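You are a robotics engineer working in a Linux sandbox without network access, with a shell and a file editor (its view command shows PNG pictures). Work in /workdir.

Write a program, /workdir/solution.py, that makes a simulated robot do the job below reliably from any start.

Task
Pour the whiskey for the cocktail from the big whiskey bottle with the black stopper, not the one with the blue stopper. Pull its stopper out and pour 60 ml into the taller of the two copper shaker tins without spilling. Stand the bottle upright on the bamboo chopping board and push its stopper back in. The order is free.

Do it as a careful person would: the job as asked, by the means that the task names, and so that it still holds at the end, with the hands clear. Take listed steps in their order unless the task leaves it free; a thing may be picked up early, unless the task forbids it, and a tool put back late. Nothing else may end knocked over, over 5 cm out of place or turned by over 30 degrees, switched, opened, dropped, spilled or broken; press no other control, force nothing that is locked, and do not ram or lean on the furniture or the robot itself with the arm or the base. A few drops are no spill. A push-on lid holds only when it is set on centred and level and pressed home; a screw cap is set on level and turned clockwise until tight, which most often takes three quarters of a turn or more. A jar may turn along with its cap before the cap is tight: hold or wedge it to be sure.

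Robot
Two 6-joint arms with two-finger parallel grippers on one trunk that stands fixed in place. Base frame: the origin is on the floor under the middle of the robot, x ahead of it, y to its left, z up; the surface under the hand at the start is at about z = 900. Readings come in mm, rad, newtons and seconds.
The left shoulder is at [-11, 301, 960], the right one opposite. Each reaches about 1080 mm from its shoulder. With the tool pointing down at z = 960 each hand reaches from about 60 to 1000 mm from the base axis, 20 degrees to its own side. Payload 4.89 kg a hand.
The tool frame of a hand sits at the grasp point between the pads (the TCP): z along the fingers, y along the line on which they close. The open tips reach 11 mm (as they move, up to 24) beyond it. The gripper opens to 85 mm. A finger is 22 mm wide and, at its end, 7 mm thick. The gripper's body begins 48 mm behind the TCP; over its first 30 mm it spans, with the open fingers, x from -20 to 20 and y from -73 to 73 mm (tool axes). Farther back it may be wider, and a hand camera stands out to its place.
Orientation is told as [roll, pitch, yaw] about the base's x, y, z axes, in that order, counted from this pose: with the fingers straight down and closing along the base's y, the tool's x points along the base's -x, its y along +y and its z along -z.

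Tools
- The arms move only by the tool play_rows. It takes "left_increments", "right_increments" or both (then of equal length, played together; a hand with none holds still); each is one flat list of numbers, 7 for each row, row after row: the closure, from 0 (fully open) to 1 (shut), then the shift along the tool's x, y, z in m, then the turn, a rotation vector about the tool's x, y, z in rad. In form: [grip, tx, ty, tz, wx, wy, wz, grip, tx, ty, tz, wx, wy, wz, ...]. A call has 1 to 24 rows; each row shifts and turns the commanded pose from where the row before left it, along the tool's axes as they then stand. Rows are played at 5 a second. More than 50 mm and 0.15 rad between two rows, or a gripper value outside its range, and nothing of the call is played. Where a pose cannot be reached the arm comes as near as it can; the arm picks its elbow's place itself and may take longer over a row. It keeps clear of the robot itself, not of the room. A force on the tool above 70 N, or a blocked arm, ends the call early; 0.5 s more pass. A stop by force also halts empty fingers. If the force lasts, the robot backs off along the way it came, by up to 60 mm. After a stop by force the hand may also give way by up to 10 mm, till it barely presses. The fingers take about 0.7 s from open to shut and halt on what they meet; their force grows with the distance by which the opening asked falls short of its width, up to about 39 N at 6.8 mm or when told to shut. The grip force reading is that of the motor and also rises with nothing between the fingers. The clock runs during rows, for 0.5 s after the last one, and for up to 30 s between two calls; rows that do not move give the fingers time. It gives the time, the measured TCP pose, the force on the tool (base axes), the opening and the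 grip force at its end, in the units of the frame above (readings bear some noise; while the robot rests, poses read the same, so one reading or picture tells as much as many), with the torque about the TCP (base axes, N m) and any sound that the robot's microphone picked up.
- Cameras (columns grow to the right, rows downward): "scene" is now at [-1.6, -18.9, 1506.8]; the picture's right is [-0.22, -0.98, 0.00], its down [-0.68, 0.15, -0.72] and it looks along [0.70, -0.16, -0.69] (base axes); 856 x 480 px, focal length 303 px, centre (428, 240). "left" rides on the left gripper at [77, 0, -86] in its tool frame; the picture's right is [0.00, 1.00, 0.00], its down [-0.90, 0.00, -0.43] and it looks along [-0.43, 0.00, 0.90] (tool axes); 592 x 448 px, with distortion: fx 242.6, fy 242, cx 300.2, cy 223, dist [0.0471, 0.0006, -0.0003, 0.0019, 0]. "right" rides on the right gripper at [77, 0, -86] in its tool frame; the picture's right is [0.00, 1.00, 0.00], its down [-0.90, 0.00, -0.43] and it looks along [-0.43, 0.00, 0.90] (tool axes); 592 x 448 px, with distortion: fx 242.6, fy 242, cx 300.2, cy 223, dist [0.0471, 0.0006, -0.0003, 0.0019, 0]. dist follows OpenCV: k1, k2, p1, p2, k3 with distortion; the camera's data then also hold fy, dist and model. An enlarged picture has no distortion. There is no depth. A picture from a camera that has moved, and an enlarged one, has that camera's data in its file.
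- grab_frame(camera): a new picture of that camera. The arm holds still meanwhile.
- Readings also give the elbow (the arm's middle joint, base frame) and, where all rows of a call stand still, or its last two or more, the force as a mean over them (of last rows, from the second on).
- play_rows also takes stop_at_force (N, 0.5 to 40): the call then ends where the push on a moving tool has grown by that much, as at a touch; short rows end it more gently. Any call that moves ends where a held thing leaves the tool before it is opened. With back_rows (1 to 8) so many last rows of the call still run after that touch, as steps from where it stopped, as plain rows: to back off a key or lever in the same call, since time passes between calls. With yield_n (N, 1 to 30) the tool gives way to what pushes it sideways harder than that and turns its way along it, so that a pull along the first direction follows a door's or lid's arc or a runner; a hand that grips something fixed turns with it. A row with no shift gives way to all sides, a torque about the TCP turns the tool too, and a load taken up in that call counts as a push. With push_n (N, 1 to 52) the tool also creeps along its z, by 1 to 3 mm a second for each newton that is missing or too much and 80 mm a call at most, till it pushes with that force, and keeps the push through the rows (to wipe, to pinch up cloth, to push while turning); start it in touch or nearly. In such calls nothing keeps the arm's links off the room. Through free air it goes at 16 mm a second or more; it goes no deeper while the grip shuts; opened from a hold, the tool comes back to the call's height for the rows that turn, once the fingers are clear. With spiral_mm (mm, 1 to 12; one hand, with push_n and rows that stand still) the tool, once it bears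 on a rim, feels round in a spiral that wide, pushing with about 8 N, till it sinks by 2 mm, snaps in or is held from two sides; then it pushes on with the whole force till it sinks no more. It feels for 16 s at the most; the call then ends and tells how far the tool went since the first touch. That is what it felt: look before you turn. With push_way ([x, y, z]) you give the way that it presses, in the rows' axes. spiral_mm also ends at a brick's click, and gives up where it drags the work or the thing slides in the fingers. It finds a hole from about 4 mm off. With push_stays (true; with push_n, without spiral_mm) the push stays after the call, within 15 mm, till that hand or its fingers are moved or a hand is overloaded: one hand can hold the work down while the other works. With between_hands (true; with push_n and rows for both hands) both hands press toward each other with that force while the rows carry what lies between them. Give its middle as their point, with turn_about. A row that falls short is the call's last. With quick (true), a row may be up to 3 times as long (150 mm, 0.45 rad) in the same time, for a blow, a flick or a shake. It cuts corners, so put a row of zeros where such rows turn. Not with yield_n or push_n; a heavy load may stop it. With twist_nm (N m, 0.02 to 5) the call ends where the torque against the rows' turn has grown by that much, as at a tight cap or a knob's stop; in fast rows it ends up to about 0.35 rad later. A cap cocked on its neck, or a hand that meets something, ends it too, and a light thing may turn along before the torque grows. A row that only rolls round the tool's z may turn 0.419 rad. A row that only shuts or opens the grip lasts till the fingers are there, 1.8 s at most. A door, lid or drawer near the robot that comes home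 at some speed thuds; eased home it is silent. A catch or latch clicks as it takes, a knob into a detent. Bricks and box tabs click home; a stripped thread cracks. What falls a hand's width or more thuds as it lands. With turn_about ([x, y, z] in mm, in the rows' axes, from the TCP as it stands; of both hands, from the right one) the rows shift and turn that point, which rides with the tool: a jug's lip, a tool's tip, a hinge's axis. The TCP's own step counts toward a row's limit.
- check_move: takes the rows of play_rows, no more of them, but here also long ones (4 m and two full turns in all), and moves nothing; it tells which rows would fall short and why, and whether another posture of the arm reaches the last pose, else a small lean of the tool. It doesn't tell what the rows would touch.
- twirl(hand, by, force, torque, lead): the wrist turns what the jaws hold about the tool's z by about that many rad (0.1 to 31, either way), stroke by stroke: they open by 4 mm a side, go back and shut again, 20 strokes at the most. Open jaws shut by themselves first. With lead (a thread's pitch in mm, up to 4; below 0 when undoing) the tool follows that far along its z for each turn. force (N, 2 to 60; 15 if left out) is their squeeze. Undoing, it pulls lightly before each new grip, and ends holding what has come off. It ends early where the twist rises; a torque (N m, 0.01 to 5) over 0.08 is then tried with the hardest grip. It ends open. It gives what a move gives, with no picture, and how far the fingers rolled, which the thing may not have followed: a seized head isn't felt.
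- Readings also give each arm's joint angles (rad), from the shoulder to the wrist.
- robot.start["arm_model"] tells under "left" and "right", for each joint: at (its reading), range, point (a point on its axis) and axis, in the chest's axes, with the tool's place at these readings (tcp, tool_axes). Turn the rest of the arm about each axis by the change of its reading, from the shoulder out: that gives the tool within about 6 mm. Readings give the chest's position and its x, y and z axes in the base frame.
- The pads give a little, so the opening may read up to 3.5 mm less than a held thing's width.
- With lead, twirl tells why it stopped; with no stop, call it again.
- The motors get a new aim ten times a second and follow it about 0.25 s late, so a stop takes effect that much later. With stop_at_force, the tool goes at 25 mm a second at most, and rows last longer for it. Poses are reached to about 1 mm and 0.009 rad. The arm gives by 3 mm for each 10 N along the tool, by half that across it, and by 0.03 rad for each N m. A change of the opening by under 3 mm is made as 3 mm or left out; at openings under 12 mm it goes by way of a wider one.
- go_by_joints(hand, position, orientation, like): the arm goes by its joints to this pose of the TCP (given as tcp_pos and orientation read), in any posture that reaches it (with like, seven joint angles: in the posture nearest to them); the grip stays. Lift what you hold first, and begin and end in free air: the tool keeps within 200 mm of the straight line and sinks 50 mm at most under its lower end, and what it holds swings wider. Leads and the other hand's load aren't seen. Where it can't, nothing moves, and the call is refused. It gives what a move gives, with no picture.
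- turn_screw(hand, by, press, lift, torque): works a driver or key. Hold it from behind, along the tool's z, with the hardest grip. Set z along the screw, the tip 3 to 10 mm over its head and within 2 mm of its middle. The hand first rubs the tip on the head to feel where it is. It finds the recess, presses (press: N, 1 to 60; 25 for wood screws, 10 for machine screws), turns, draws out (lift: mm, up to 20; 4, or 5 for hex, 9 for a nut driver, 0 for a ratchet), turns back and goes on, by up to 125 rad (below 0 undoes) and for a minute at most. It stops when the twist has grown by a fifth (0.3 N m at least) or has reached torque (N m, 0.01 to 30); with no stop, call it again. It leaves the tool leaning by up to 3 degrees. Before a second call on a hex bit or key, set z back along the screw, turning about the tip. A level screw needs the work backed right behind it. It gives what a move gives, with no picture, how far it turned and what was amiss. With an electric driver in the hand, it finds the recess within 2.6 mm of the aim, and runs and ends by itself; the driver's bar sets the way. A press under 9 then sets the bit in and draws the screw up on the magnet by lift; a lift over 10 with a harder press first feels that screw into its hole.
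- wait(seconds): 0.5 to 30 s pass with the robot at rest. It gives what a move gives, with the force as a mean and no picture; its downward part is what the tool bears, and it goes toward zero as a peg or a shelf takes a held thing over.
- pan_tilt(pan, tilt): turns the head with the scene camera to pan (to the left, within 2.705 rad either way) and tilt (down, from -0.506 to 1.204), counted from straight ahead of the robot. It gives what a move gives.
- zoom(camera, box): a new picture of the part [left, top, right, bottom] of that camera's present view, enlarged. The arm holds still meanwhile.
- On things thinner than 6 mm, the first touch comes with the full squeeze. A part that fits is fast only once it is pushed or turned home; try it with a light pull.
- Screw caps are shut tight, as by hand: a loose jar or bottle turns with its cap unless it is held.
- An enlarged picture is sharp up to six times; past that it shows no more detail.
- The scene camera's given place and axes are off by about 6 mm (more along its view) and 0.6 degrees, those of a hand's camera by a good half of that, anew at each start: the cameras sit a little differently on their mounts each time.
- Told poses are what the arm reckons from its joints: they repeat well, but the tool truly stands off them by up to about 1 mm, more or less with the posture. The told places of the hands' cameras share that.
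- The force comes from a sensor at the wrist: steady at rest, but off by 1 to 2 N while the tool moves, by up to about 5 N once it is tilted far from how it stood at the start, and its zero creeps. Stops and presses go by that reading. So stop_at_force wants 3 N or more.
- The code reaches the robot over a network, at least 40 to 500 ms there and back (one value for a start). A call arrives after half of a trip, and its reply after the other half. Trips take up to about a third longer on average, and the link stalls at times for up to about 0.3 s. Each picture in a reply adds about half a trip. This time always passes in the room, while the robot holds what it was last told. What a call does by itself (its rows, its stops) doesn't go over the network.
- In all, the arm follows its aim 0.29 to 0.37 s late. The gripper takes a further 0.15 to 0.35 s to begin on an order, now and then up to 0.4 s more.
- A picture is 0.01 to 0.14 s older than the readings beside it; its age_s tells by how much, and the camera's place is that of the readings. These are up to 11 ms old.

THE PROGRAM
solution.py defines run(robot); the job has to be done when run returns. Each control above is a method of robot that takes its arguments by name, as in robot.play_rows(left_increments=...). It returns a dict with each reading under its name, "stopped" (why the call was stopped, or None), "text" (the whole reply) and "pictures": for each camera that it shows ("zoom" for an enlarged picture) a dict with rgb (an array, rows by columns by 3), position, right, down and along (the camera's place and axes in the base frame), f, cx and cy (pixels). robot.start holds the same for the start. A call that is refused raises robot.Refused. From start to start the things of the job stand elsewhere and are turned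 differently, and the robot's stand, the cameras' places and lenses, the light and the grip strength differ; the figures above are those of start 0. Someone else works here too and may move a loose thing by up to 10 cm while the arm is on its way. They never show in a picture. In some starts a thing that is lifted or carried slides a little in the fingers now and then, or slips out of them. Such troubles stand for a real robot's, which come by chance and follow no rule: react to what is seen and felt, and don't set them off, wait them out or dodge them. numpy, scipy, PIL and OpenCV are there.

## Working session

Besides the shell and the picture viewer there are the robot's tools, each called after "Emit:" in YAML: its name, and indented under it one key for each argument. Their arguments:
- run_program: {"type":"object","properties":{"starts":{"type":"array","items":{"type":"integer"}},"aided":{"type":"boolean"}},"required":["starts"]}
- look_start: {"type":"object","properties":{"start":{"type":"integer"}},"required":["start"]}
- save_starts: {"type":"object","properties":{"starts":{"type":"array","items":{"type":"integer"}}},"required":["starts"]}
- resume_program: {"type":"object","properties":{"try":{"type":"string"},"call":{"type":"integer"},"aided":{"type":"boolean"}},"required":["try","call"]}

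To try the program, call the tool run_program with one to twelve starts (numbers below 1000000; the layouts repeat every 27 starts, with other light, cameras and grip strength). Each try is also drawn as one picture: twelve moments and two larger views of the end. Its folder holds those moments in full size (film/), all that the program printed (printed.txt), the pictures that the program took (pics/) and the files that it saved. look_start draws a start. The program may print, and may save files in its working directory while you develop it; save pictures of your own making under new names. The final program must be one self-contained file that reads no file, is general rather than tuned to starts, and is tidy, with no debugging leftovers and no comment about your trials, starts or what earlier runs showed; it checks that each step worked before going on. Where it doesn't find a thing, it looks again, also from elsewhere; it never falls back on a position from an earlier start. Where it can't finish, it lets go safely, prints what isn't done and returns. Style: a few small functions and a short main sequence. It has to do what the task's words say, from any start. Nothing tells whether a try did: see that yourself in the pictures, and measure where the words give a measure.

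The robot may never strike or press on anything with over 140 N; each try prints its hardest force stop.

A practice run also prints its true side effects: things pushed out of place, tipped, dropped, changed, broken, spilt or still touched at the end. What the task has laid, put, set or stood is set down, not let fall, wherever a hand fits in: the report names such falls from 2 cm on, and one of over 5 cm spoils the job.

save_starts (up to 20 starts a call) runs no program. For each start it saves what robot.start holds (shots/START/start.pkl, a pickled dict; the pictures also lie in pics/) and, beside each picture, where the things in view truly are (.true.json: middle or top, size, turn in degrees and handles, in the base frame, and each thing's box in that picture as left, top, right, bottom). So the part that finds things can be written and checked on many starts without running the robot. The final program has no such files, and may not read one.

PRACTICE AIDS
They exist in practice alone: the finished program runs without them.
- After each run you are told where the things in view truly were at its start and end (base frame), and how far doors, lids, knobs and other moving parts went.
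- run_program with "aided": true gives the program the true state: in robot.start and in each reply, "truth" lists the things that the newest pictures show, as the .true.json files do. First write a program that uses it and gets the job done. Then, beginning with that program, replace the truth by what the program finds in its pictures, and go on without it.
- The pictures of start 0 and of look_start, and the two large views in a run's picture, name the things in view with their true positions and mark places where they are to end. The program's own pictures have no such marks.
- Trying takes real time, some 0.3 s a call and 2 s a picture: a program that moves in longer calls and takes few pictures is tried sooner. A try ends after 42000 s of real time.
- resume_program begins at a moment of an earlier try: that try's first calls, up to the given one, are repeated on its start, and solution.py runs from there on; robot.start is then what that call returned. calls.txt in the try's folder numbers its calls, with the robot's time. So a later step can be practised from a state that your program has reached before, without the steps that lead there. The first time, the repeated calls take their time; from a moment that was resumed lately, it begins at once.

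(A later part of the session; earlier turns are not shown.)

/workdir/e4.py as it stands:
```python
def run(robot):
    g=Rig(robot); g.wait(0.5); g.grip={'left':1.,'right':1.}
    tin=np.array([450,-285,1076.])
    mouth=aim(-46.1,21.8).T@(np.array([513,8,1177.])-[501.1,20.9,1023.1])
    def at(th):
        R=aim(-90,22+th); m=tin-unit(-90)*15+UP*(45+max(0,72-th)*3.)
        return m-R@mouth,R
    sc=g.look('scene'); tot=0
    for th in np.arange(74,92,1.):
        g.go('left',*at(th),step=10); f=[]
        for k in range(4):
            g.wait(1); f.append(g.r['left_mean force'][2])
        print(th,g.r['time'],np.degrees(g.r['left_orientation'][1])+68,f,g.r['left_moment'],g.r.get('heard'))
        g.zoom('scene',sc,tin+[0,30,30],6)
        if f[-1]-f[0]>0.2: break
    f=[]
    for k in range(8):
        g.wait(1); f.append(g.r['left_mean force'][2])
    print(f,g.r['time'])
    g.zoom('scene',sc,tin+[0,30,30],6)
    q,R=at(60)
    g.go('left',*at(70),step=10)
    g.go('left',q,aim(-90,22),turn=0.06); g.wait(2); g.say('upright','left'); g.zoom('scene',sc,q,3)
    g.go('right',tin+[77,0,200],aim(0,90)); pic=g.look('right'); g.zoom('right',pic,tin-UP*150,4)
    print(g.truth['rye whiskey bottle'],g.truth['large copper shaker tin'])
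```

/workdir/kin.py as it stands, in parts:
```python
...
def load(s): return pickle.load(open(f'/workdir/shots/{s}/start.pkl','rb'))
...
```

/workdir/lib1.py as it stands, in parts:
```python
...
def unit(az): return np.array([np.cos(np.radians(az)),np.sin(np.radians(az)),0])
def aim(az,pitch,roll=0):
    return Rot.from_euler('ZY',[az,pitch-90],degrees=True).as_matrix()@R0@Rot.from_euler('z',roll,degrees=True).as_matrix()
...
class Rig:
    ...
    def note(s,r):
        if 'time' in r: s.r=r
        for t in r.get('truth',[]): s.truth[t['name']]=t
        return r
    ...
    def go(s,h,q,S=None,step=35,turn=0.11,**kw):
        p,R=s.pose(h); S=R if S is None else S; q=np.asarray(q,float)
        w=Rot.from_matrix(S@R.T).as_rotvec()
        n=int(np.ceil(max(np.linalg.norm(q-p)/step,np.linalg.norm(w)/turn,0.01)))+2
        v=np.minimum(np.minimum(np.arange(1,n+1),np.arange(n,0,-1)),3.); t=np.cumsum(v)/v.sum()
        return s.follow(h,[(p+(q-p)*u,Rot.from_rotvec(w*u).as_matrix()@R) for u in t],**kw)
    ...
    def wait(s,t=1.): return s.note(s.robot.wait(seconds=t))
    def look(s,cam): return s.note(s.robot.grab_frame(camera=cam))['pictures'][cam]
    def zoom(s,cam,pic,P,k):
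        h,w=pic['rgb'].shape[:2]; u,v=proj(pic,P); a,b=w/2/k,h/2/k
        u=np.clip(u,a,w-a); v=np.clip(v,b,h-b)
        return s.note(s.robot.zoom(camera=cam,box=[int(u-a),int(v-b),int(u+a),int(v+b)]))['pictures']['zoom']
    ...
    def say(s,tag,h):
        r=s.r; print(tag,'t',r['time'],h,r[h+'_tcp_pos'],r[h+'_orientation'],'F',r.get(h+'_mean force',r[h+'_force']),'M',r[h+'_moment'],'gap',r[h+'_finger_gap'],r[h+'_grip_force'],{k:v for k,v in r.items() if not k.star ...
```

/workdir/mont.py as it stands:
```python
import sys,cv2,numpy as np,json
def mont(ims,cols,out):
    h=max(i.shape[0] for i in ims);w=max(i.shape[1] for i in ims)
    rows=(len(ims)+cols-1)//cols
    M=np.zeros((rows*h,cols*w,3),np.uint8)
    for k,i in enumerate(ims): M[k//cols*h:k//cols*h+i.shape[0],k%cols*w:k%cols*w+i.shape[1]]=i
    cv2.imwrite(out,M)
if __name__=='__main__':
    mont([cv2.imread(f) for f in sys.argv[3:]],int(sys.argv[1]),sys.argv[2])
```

View /workdir/tmp/m1.png

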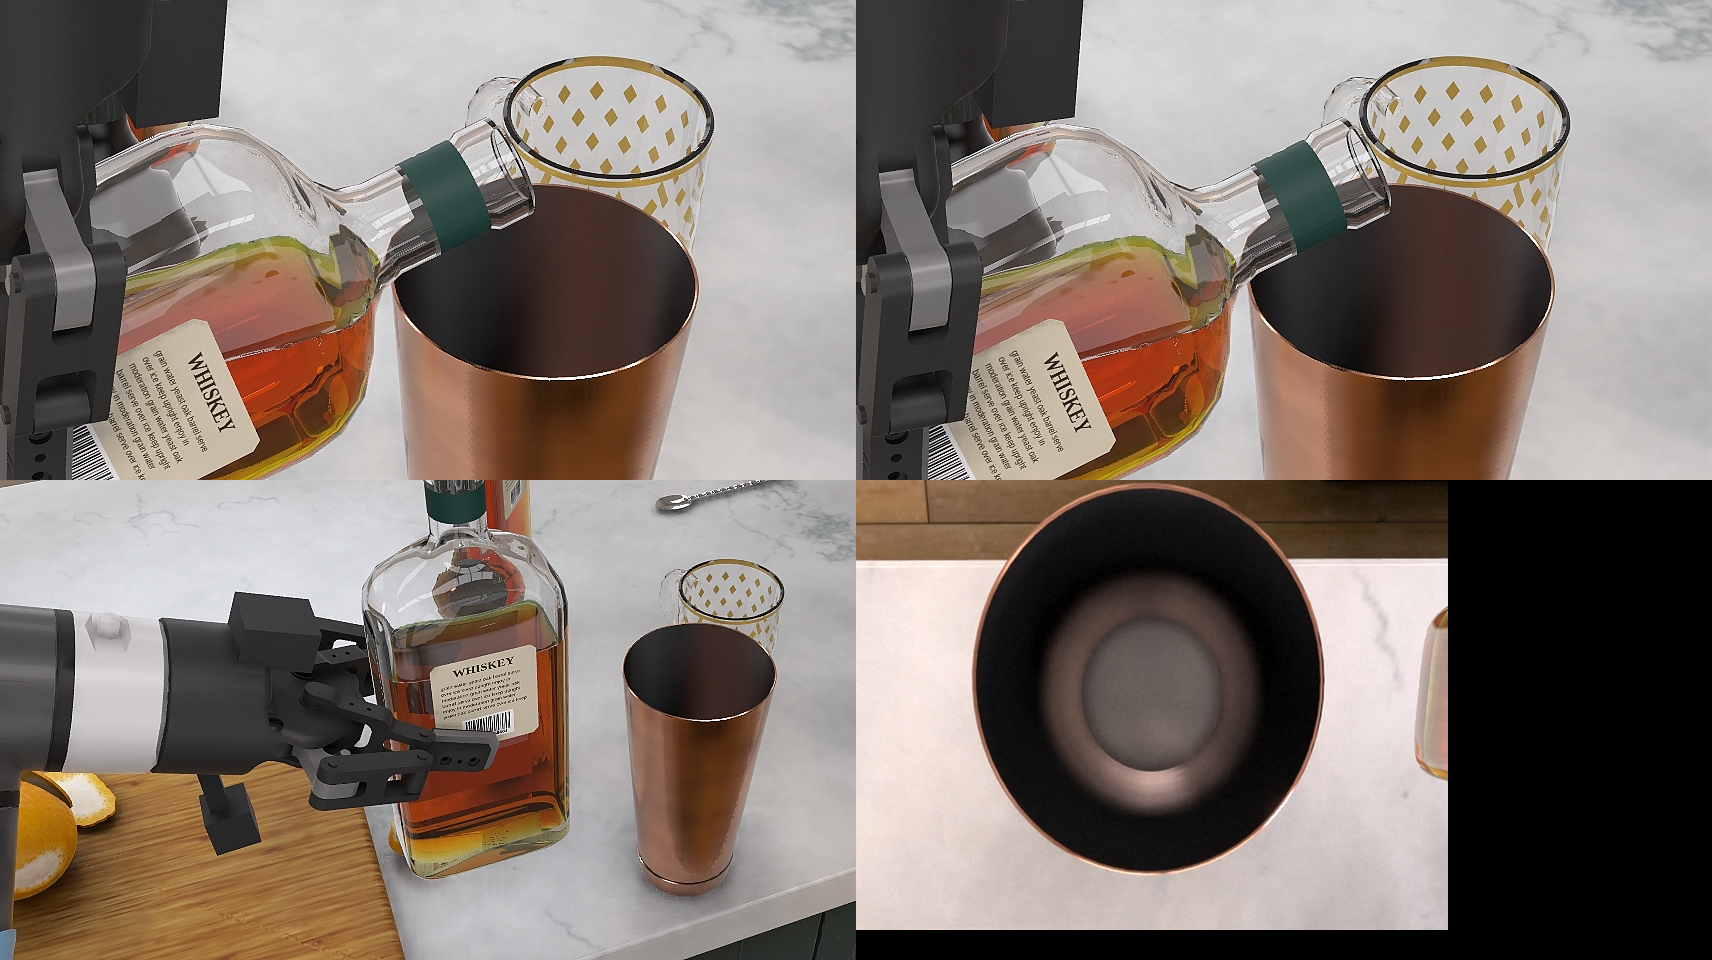

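```bash
cd /workdir; sed -i 's/np.arange(74,92,1.)/np.arange(76,84,1.)/; /if f\[-1\]-f\[0\]>0.2: break/d' e4.py; cat lib1.py e4.py > solution.py
```

```text
(no output)
```

Emit:
resume_program:
  try: "005_start13"
  call: 104
  aided: true

```text
start 13: the program ran to its end; ended at 231 s after 66 calls; force stops 0; side effects: whiskey rye is still touched; whiskey rye/cap is still touched; picture: runs/007_start13/film.png
truly, at the start (base frame, mm): rye whiskey bottle middle [840.0, -114.0, 1029.0], turned 85.0 degrees; large copper shaker tin middle [450.0, -285.0, 988.0], turned -125.0 degrees; chopping board top [578.0, 93.0, 918.0], turned 88.0 degrees; bitters cap middle [620.0, -195.0, 1062.0], turned 112.0 degrees; bitters bottle middle [620.0, -195.0, 984.0], turned 112.0 degrees; torn orange end middle [532.0, -117.0, 917.0], turned 90.0 degrees; cork stopper middle [804.0, -258.0, 1158.0], turned 142.0 degrees; part-peeled orange middle [591.0, 138.0, 955.0], turned 90.0 degrees; half-lifted orange peel middle [618.0, 113.0, 968.0], turned 90.0 degrees; gilt glass mug middle [637.0, -394.0, 946.0], turned 18.0 degrees; gilt rocks glass middle [485.0, -500.0, 946.0], turned 110.0 degrees
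truly, at the end (base frame, mm): rye whiskey bottle middle [450.0, -145.0, 1119.0], turned 90.0 degrees; large copper shaker tin middle [450.0, -285.0, 988.0], turned -125.0 degrees; chopping board top [578.0, 93.0, 918.0], turned 88.0 degrees; cork stopper middle [527.0, -284.0, 1251.0], turned 88.0 degrees; bitters cap middle [620.0, -195.0, 1062.0], turned 112.0 degrees; torn orange end middle [532.0, -117.0, 917.0], turned 90.0 degrees; bitters bottle middle [620.0, -195.0, 984.0], turned 112.0 degrees; cork stopper middle [804.0, -258.0, 1158.0], turned 142.0 degrees; bamboo chopping board middle [578.0, 93.0, 909.0], turned 88.0 degrees; half-lifted orange peel middle [618.0, 113.0, 968.0], turned 90.0 degrees; part-peeled orange middle [591.0, 138.0, 955.0], turned 90.0 degrees; orange peel middle [651.0, 102.0, 923.0]; gilt glass mug middle [637.0, -394.0, 946.0], turned 18.0 degrees; wheat whiskey bottle middle [804.0, -258.0, 1029.0], turned 142.0 degrees; gilt rocks glass middle [485.0, -500.0, 946.0], turned 110.0 degrees; tall copper jigger middle [600.0, -565.0, 961.0], turned 90.0 degrees
76.0 153.6 76.02140913183152 [-11.91, -11.91, -11.9, -11.93] [-0.03, -0.05, -0.03] None
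77.0 161.1 77.22462050160625 [-11.83, -11.83, -11.86, -11.86] [-0.09, -0.04, -0.04] None
78.0 168.6 77.56839517868475 [-11.88, -11.89, -11.9, -11.89] [0.0, -0.03, -0.03] None
79.0 176.1 79.28726856407722 [-12.55, -12.51, -12.53, -12.51] [-0.13, -0.1, -0.05] None
80.0 183.7 79.97481791823421 [-11.8, -11.74, -11.74, -11.74] [0.0, 0.02, -0.01] None
81.0 191.2 80.89155039044353 [-11.91, -11.87, -11.83, -11.76] [-0.06, 0.03, 0.0] None
82.0 198.7 82.20935331924441 [-11.58, -11.49, -11.43, -11.38] [-0.01, -0.06, -0.04] None
83.0 206.2 82.78231111437523 [-11.4, -11.36, -11.3, -11.28] [0.05, -0.02, -0.01] None
[-11.25, -11.22, -11.2, -11.18, -11.14, -11.15, -11.14, -11.12] 218.7
upright t 228.3 left [450.6, -126.7, 1094.8] [-0.007, -1.183, -1.567] F [2.08, -0.61, -9.74] M [0.38, 0.12, -0.31] gap 57.0 41.5 {}
{'name': 'rye whiskey bottle', 'centre': [450.0, -145.0, 1119.0], 'size': [101.0, 58.0, 258.0], 'yaw': 90.0, 'tilt': 0, 'foot_top_z': [990.0, 1249.0]} {'name': 'large copper shaker tin', 'centre': [450.0, -285.0, 988.0], 'size': [92.0, 90.0, 176.0], 'yaw': -125.0, 'tilt': 0, 'foot_top_z': [900.0, 1076.0]}
```

```bash
cd /workdir; P=runs/007_start13/pics; ls $P/*.png | xargs -n1 basename | tr '\n' ' '; python3 - <<'E'
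import glob,cv2
from mont import mont
f=sorted(glob.glob('runs/007_start13/pics/*zoom.png'))[-11:]
mont([cv2.imread(x)[40:440,230:730] for x in f[:9]]+[cv2.resize(cv2.imread(x),(500,int(500*cv2.imread(x).shape[0]/cv2.imread(x).shape[1]))) for x in f[9:]],4,'tmp/m1.png')
E
```

```text
132_scene.png 139_zoom.png 145_zoom.png 152_zoom.png 159_zoom.png 166_zoom.png 173_zoom.png 179_zoom.png 186_zoom.png 196_zoom.png 201_zoom.png 203_right.png 204_zoom.png 
```

View /workdir/tmp/m1.png

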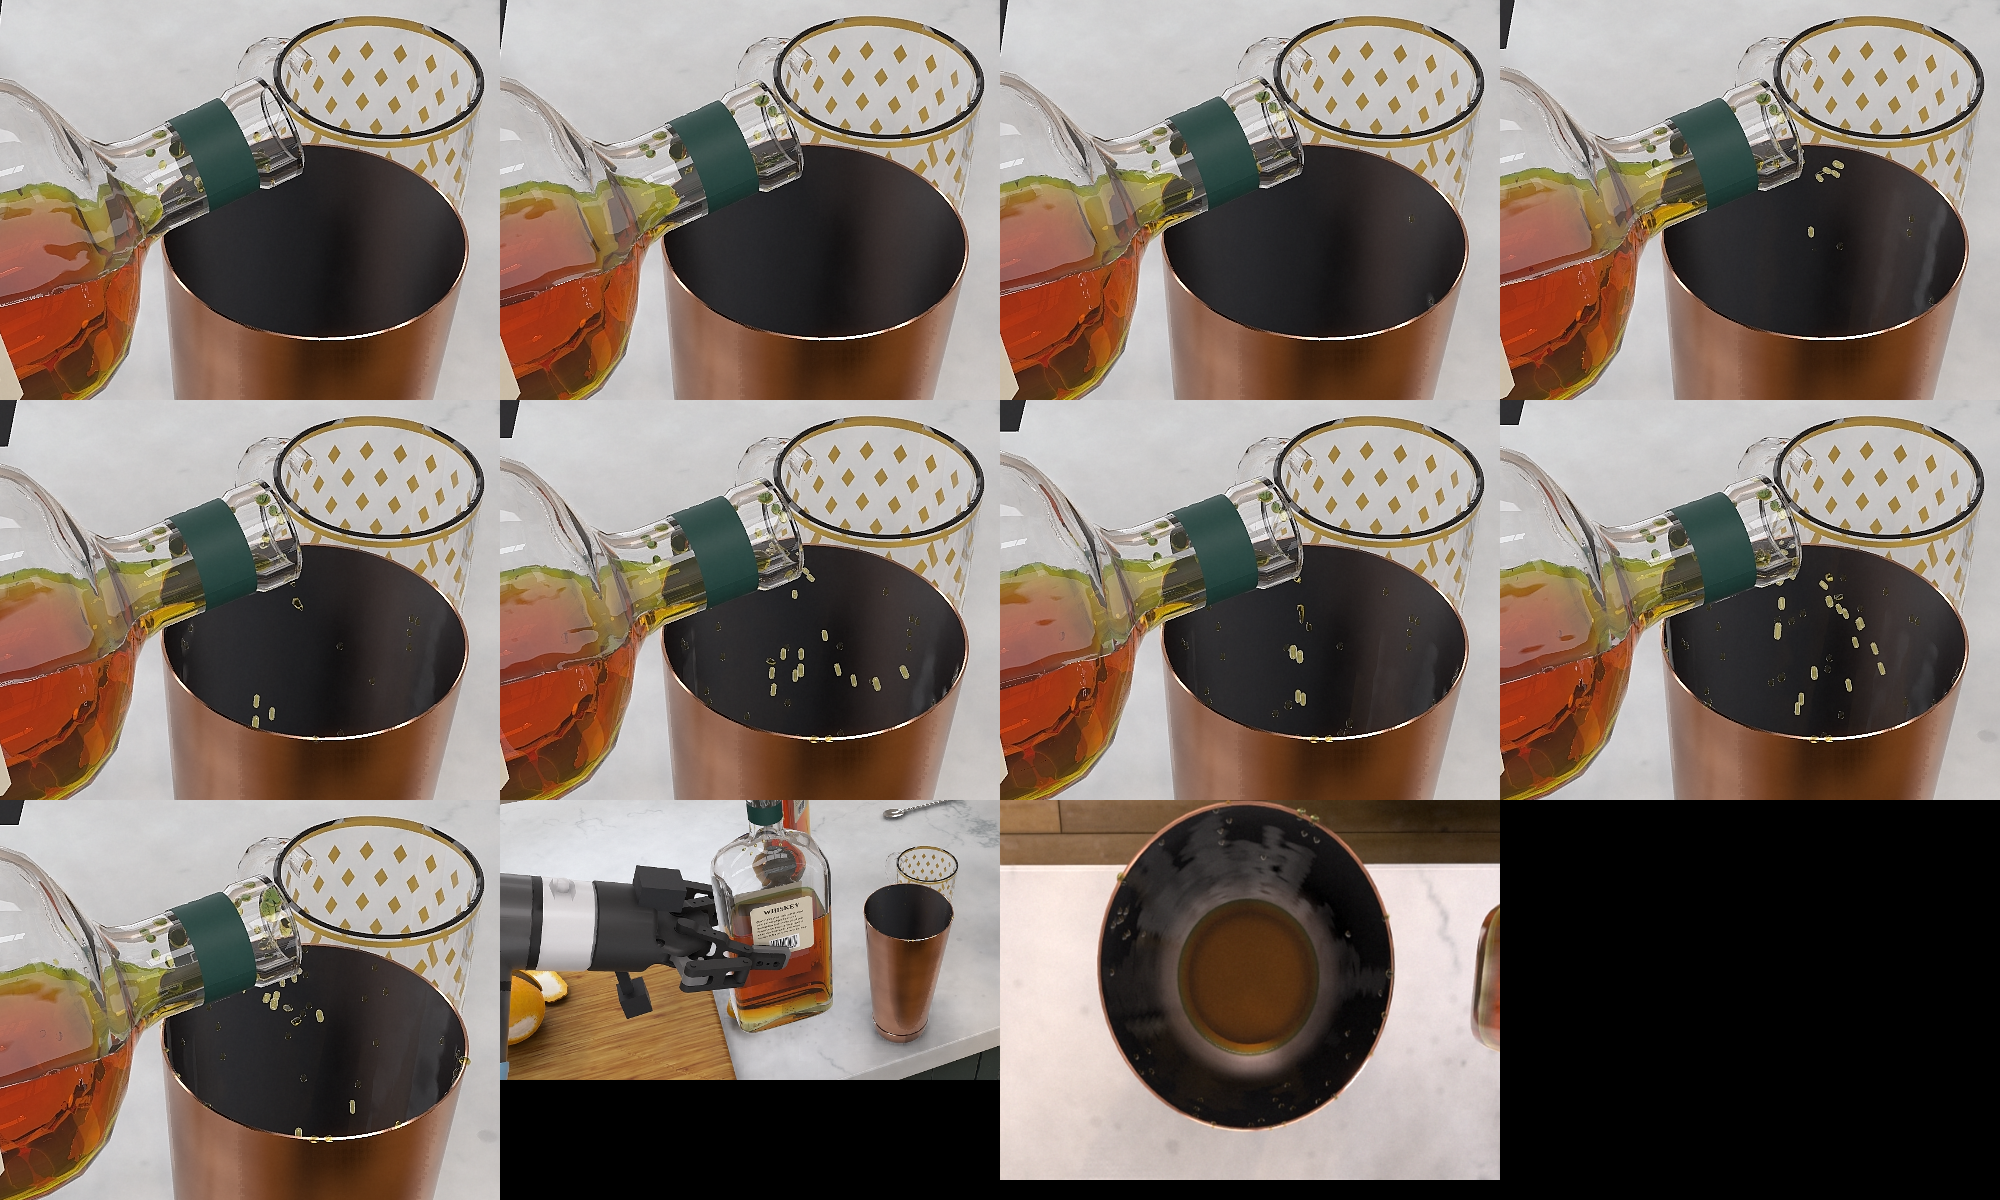

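```bash
cd /workdir; cat > e5.py <<'E'
def run(robot):
    g=Rig(robot); g.wait(0.5); g.grip={'left':1.,'right':1.}
    tin=np.array([450,-285,1076.])
    mouth=aim(-46.1,21.8).T@(np.array([513,8,1177.])-[501.1,20.9,1023.1])
    def at(th):
        R=aim(-90,22+th); m=tin-unit(-90)*8+UP*(31+max(0,76-th)*3.)
        return m-R@mouth,R
    g.note(robot.pan_tilt(pan=0.,tilt=0.)); sc=g.look('scene'); print(sc['position'])
    def gauge(y=0):
        g.go('left',[430,y,1505],aim(-90,22),step=25,turn=0.06); g.wait(2); g.wait(2); g.say('gauge','left')
        g.zoom('scene',sc,[430,y-17,1530],2); g.zoom('scene',sc,[430,y-17,1530],5)
    def peep():
        g.go('right',tin+[77,0,110],aim(0,90)); pic=g.look('right'); g.zoom('right',pic,tin-UP*150,2.6); g.go('right',[480,-520,1380],aim(0,90))
    gauge(180); gauge(); peep()
    for th in (81,82,83,84.5,86,87.5,89,91):
        q,R=at(60)
        g.go('left',q+UP*60,aim(-90,22+20),step=25,turn=0.06); g.go('left',q,R,turn=0.06)
        g.go('left',*at(th-6),step=10,turn=0.06); g.wait(1)
        g.go('left',*at(th),step=10,turn=0.06); t0=g.r['time']; f=[]
        for k in range(4):
            g.wait(1); f.append(g.r['left_mean force'][2])
        print('pulse',th,round(g.r['time']-t0,1),round(np.degrees(g.r['left_orientation'][1])+68,2),f)
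        g.go('left',*at(70),step=10,turn=0.06)
        g.go('left',q+UP*60,aim(-90,22+20),step=25,turn=0.06)
        gauge(); peep()
E
cat lib1.py e5.py > solution.py
```

```text
(no output)
```

Emit:
resume_program:
  try: "005_start13"
  call: 75
  aided: true

```text
start 13: the program ran to its end; ended at 454 s after 177 calls; force stops 0; side effects: whiskey rye is still touched; whiskey rye/cap is still touched; picture: runs/008_start13/film.png
truly, at the start (base frame, mm): rye whiskey bottle middle [840.0, -114.0, 1029.0], turned 85.0 degrees; large copper shaker tin middle [450.0, -285.0, 988.0], turned -125.0 degrees; chopping board top [578.0, 93.0, 918.0], turned 88.0 degrees; bitters cap middle [620.0, -195.0, 1062.0], turned 112.0 degrees; bitters bottle middle [620.0, -195.0, 984.0], turned 112.0 degrees; torn orange end middle [532.0, -117.0, 917.0], turned 90.0 degrees; cork stopper middle [804.0, -258.0, 1158.0], turned 142.0 degrees; part-peeled orange middle [591.0, 138.0, 955.0], turned 90.0 degrees; half-lifted orange peel middle [618.0, 113.0, 968.0], turned 90.0 degrees; gilt glass mug middle [637.0, -394.0, 946.0], turned 18.0 degrees; gilt rocks glass middle [485.0, -500.0, 946.0], turned 110.0 degrees
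truly, at the end (base frame, mm): rye whiskey bottle middle [431.0, -20.0, 1530.0], turned 90.0 degrees; large copper shaker tin middle [450.0, -285.0, 988.0], turned -125.0 degrees; chopping board top [578.0, 93.0, 918.0], turned 88.0 degrees; cork stopper middle [480.0, -522.0, 1354.0], turned 88.0 degrees; small copper shaker tin middle [475.0, -615.0, 964.0], turned 90.0 degrees; tall copper jigger middle [600.0, -565.0, 961.0], turned 90.0 degrees; black muddler middle [590.0, -675.0, 1004.0], turned 90.0 degrees; gilt rocks glass middle [485.0, -500.0, 946.0], turned 110.0 degrees
[  10.1   -0.1 1580.1]
gauge t 113.6 left [431.2, 181.2, 1505.1] [-0.007, -1.19, -1.569] F [2.61, -1.09, -11.1] M [0.34, 0.15, -0.35] gap 57.0 41.6 {}
gauge t 121.5 left [430.4, -0.3, 1504.2] [0.005, -1.188, -1.576] F [2.45, -0.63, -10.69] M [0.38, 0.14, -0.34] gap 57.0 41.7 {}
pulse 81 6.2 80.89 [-12.29, -12.2, -12.12, -12.1]
gauge t 161.8 left [430.8, 2.2, 1504.4] [-0.002, -1.19, -1.571] F [1.88, -0.95, -10.84] M [0.33, 0.12, -0.27] gap 57.0 41.2 {}
pulse 82 6.2 82.09 [-11.54, -11.44, -11.35, -11.34]
gauge t 202.7 left [429.5, 3.2, 1503.5] [-0.011, -1.188, -1.562] F [2.15, -0.8, -10.31] M [0.37, 0.12, -0.32] gap 57.0 41.9 {}
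pulse 83 6.2 83.3 [-11.58, -11.53, -11.48, -11.43]
gauge t 242.9 left [430.4, 0.3, 1504.7] [-0.016, -1.187, -1.553] F [2.49, -1.16, -10.15] M [0.31, 0.12, -0.33] gap 57.0 41.2 {}
pulse 84.5 6.2 84.27 [-11.42, -11.33, -11.3, -11.26]
gauge t 283.7 left [430.3, -0.5, 1505.1] [-0.003, -1.182, -1.568] F [2.26, -0.95, -9.68] M [0.35, 0.11, -0.32] gap 57.0 42.1 {}
pulse 86 6.2 85.88 [-10.14, -10.03, -10.0, -9.93]
gauge t 324.4 left [428.9, -0.6, 1504.9] [0.005, -1.182, -1.573] F [2.06, -1.18, -9.51] M [0.34, 0.1, -0.28] gap 57.0 42.1 {}
pulse 87.5 6.2 87.42 [-10.73, -10.61, -10.58, -10.55]
gauge t 365.6 left [430.3, -0.9, 1504.7] [0.008, -1.183, -1.578] F [2.32, -1.45, -9.23] M [0.36, 0.11, -0.31] gap 57.0 41.7 {}
pulse 89 6.2 89.08 [-10.34, -10.24, -10.16, -10.1]
gauge t 406.6 left [429.4, 0.0, 1504.4] [0.003, -1.185, -1.573] F [2.52, -1.29, -9.09] M [0.32, 0.14, -0.33] gap 57.0 41.4 {}
pulse 91 6.2 91.03 [-10.24, -10.13, -10.09, -10.08]
gauge t 448.3 left [431.1, -1.4, 1505.5] [-0.014, -1.181, -1.559] F [2.43, -1.42, -8.62] M [0.35, 0.13, -0.3] gap 57.0 41.9 {}
```

```bash
cd /workdir; P=runs/008_start13/pics; ls $P/*.png | xargs -n1 basename | tr '\n' ' '; python3 mont.py 2 tmp/m1.png $(ls $P/*zoom.png | tail -29 | sed -n '1p;2p;3p;4p;7p;8p')
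```

```text
097_scene.png 102_zoom.png 103_zoom.png 108_zoom.png 109_zoom.png 111_right.png 112_zoom.png 133_zoom.png 134_zoom.png 136_right.png 137_zoom.png 156_zoom.png 157_zoom.png 160_right.png 161_zoom.png 179_zoom.png 180_zoom.png 183_right.png 184_zoom.png 202_zoom.png 203_zoom.png 205_right.png 206_zoom.png 225_zoom.png 226_zoom.png 228_right.png 229_zoom.png 247_zoom.png 248_zoom.png 250_right.png 251_zoom.png 269_zoom.png 270_zoom.png 272_right.png 273_zoom.png 290_zoom.png 291_zoom.png 294_right.png 295_zoom.png 
```

View /workdir/tmp/m1.png

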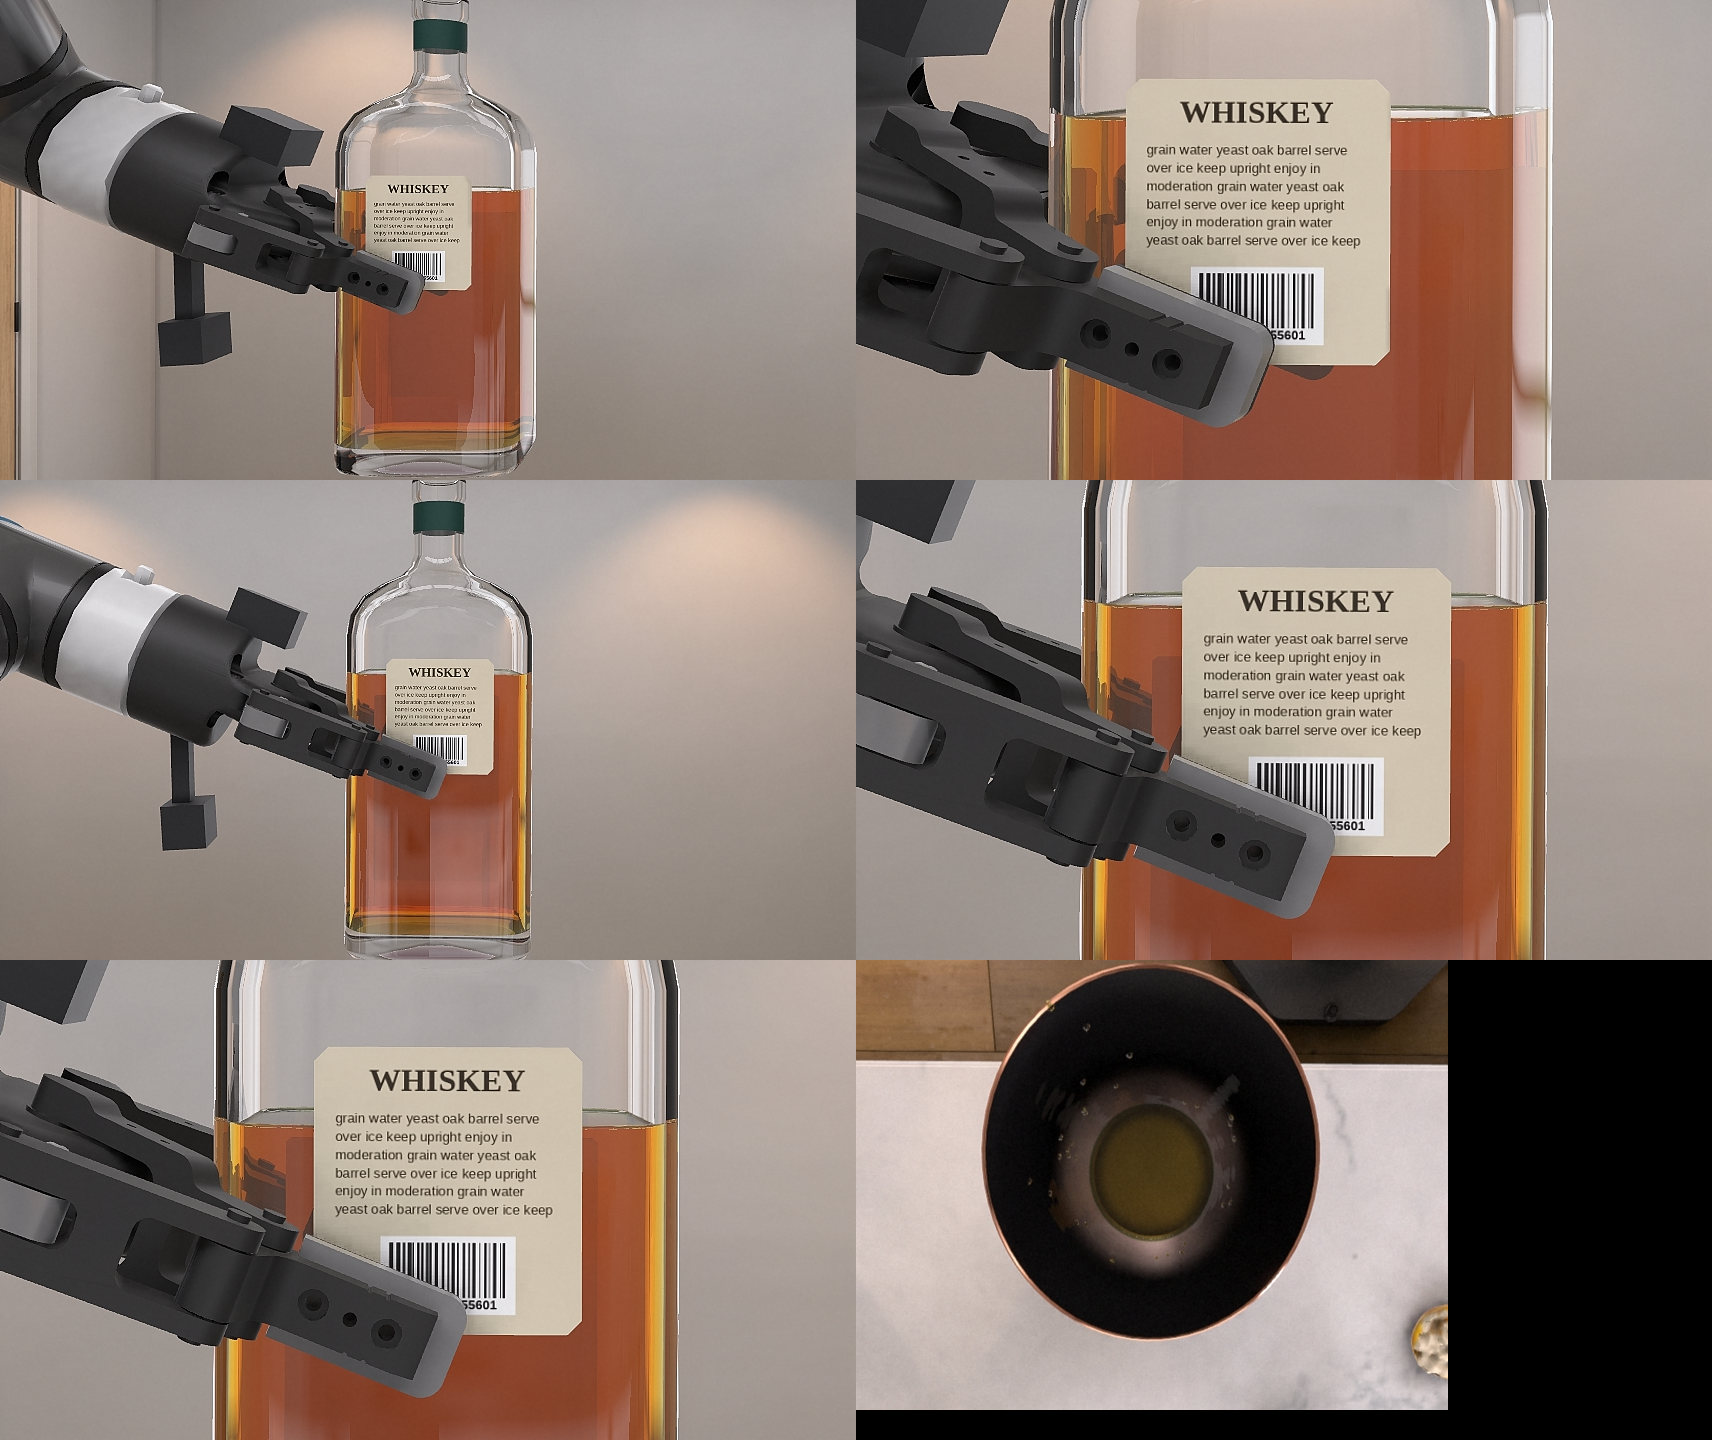

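```bash
cd /workdir; for r in runs/*; do echo $r $(stat -c '%y' $r/solution.py $r/film.png $r/printed.txt| cut -c12-19); done; ls -l --time-style=full-iso e*.py tmp | cut -c30-; ls -l --time-style=full-iso runs/008_start13/pics/*.png | awk '{print $7,$9}' | cut -c1-8,19- | sed 's/runs.*pics.//' | tr '\n' ';'; ps aux | head -20
```

```text
runs/003_start13 11:42:22 00:00:00 11:42:30
runs/004_start13 11:47:20 00:00:00 11:50:11
runs/005_start13 11:52:14 00:00:00 11:55:32
runs/006_start13 12:02:20 00:00:00 12:07:59
runs/007_start13 12:09:00 00:00:00 13:44:50
runs/008_start13 13:48:25 00:00:00 15:36:34
 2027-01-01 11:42:04.720579484 +0000 e1.py
 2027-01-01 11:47:02.791036544 +0000 e2.py
 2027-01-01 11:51:54.324199781 +0000 e3.py
 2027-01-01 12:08:49.582159267 +0000 e4.py
 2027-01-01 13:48:06.240052582 +0000 e5.py



993 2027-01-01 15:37:36.223542145 +0000 m1.png
264 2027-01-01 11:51:10.891045612 +0000 m2.png
00:00:00 097_scene.png;00:00:00 102_zoom.png;00:00:00 103_zoom.png;00:00:00 108_zoom.png;00:00:00 109_zoom.png;00:00:00 111_right.png;00:00:00 112_zoom.png;00:00:00 133_zoom.png;00:00:00 134_zoom.png;00:00:00 136_right.png;00:00:00 137_zoom.png;00:00:00 156_zoom.png;00:00:00 157_zoom.png;00:00:00 160_right.png;00:00:00 161_zoom.png;00:00:00 179_zoom.png;00:00:00 180_zoom.png;00:00:00 183_right.png;00:00:00 184_zoom.png;00:00:00 202_zoom.png;00:00:00 203_zoom.png;00:00:00 205_right.png;00:00:00 206_zoom.png;00:00:00 225_zoom.png;00:00:00 226_zoom.png;00:00:00 228_right.png;00:00:00 229_zoom.png;00:00:00 247_zoom.png;00:00:00 248_zoom.png;00:00:00 250_right.png;00:00:00 251_zoom.png;00:00:00 269_zoom.png;00:00:00 270_zoom.png;00:00:00 272_right.png;00:00:00 273_zoom.png;00:00:00 290_zoom.png;00:00:00 291_zoom.png;00:00:00 294_right.png;00:00:00 295_zoom.png;USER       PID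 %CPU %MEM    VSZ   RSS TTY      STAT START   TIME COMMAND
root         1  0.2  0.3  64664 12652 ?        S<Ll 11:27   0:32 /process_api --firecracker-init --addr 0.0.0.0:2024 --max-ws-buffer-size 32768 --block-local-connections --log-vsock-port 5002 --control-vsock-port 5001 --listen-vsock-port 2024 --tcp-readiness-only --auth-required
root         2  0.0  0.0      0     0 ?        S    11:27   0:00 [kthreadd]
root         3  0.0  0.0      0     0 ?        S    11:27   0:00 [pool_workqueue_release]
root         4  0.0  0.0      0     0 ?        I<   11:27   0:00 [kworker/R-rcu_gp]
root         5  0.0  0.0      0     0 ?        I<   11:27   0:00 [kworker/R-sync_wq]
root         6  0.0  0.0      0     0 ?        I<   11:27   0:00 [kworker/R-kvfree_rcu_reclaim]
root         7  0.0  0.0      0     0 ?        I<   11:27   0:00 [kworker/R-slub_flushwq]
root         8  0.0  0.0      0     0 ?        I<   11:27   0:00 [kworker/R-netns]
root        10  0.0  0.0      0     0 ?        I<   11:27   0:00 [kworker/0:0H-kblockd]
root        13  0.0  0.0      0     0 ?        I<   11:27   0:00 [kworker/R-mm_percpu_wq]
root        14  0.0  0.0      0     0 ?        S    11:27   0:00 [ksoftirqd/0]
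root        15  0.0  0.0      0     0 ?        I    11:27   0:00 [rcu_preempt]
root        16  0.0  0.0      0     0 ?        S    11:27   0:00 [rcu_exp_par_gp_kthread_worker/0]
root        17  0.0  0.0      0     0 ?        S    11:27   0:00 [rcu_exp_gp_kthread_worker]
root        18  0.0  0.0      0     0 ?        S    11:27   0:00 [migration/0]
root        19  0.0  0.0      0     0 ?        I<   11:27   0:00 [kworker/R-vmap_drain]
root        20  0.0  0.0      0     0 ?        I<   11:27   0:00 [kworker/R-vmap_drain_helpers]
root        21  0.0  0.0      0     0 ?        S    11:27   0:00 [cpuhp/0]
root        22  0.0  0.0      0     0 ?        S    11:27   0:00 [cpuhp/1]
```

```bash
cd /workdir; cat > dev.py <<'E'
import json,cv2,numpy as np,glob
from mont import mont
np.set_printoptions(precision=2,suppress=True,linewidth=200)
def pic(f):
    f=f.rsplit('.',1)[0] if f.endswith('.png') else f
    d=json.load(open(f+'.json')); p={k:(np.array(v) if isinstance(v,list) else v) for k,v in d.items()}
    p['rgb']=cv2.imread(f+'.png')[...,::-1].copy(); return p
def proj(pic,P):
    d=np.asarray(P,float)-pic['position']; z=d@pic['along']
    x,y=d@pic['right']/z,d@pic['down']/z
    if 'dist' in pic:
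        k1,k2,p1,p2,k3=pic['dist']; r=x*x+y*y; s=1+r*(k1+r*(k2+r*k3))
        x,y=x*s+2*p1*x*y+p2*(r+2*x*x),y*s+p1*(r+2*y*y)+2*p2*x*y
    return np.stack([pic['cx']+pic['f']*x,pic['cy']+pic.get('fy',pic['f'])*y],-1)
def sample(pic,P,img=None):
    uv=proj(pic,P).astype(np.float32)
    return cv2.remap(pic['rgb'] if img is None else img,uv[...,0],uv[...,1],cv2.INTER_LINEAR)
E
python3 - <<'E'
from dev import *
P='runs/008_start13/pics/'
wide=[108,133,156,179,202,225,247,269,290]; tins=[112,137,161,184,206,229,251,273,295]
ims=[]
for k in wide:
    p=pic(P+f'{k}_zoom')
    y,z=np.meshgrid(np.arange(50,-90,-.5),np.arange(1670,1380,-.5))
    ims.append(sample(p,np.stack([y*0+430-28.5,y,z],-1))[...,::-1])
mont(ims,9,'tmp/m1.png')
ims=[]
for k in tins:
    p=pic(P+f'{k}_zoom'); print(p['position'],p['f'])
    x,y=np.meshgrid(np.arange(-50,50,.2),np.arange(-50,50,.2))
    ims.append(sample(p,np.stack([x+450,y-285,x*0+1076],-1))[...,::-1])
mont(ims,5,'tmp/m2.png')
E
```

```text
[ 450.8 -284.5 1272.5] 639.5
[ 450.3 -286.1 1271.7] 636.9
[ 450.6 -286.  1272.1] 636.6
[ 450.2 -284.9 1270.8] 636.9
[ 451.  -284.3 1273.2] 636.6
[ 450.5 -285.9 1271.6] 636.6
[ 450.3 -285.8 1271.5] 636.9
[ 450.3 -285.1 1272.2] 636.9
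[ 450.7 -285.1 1270.9] 636.6
```

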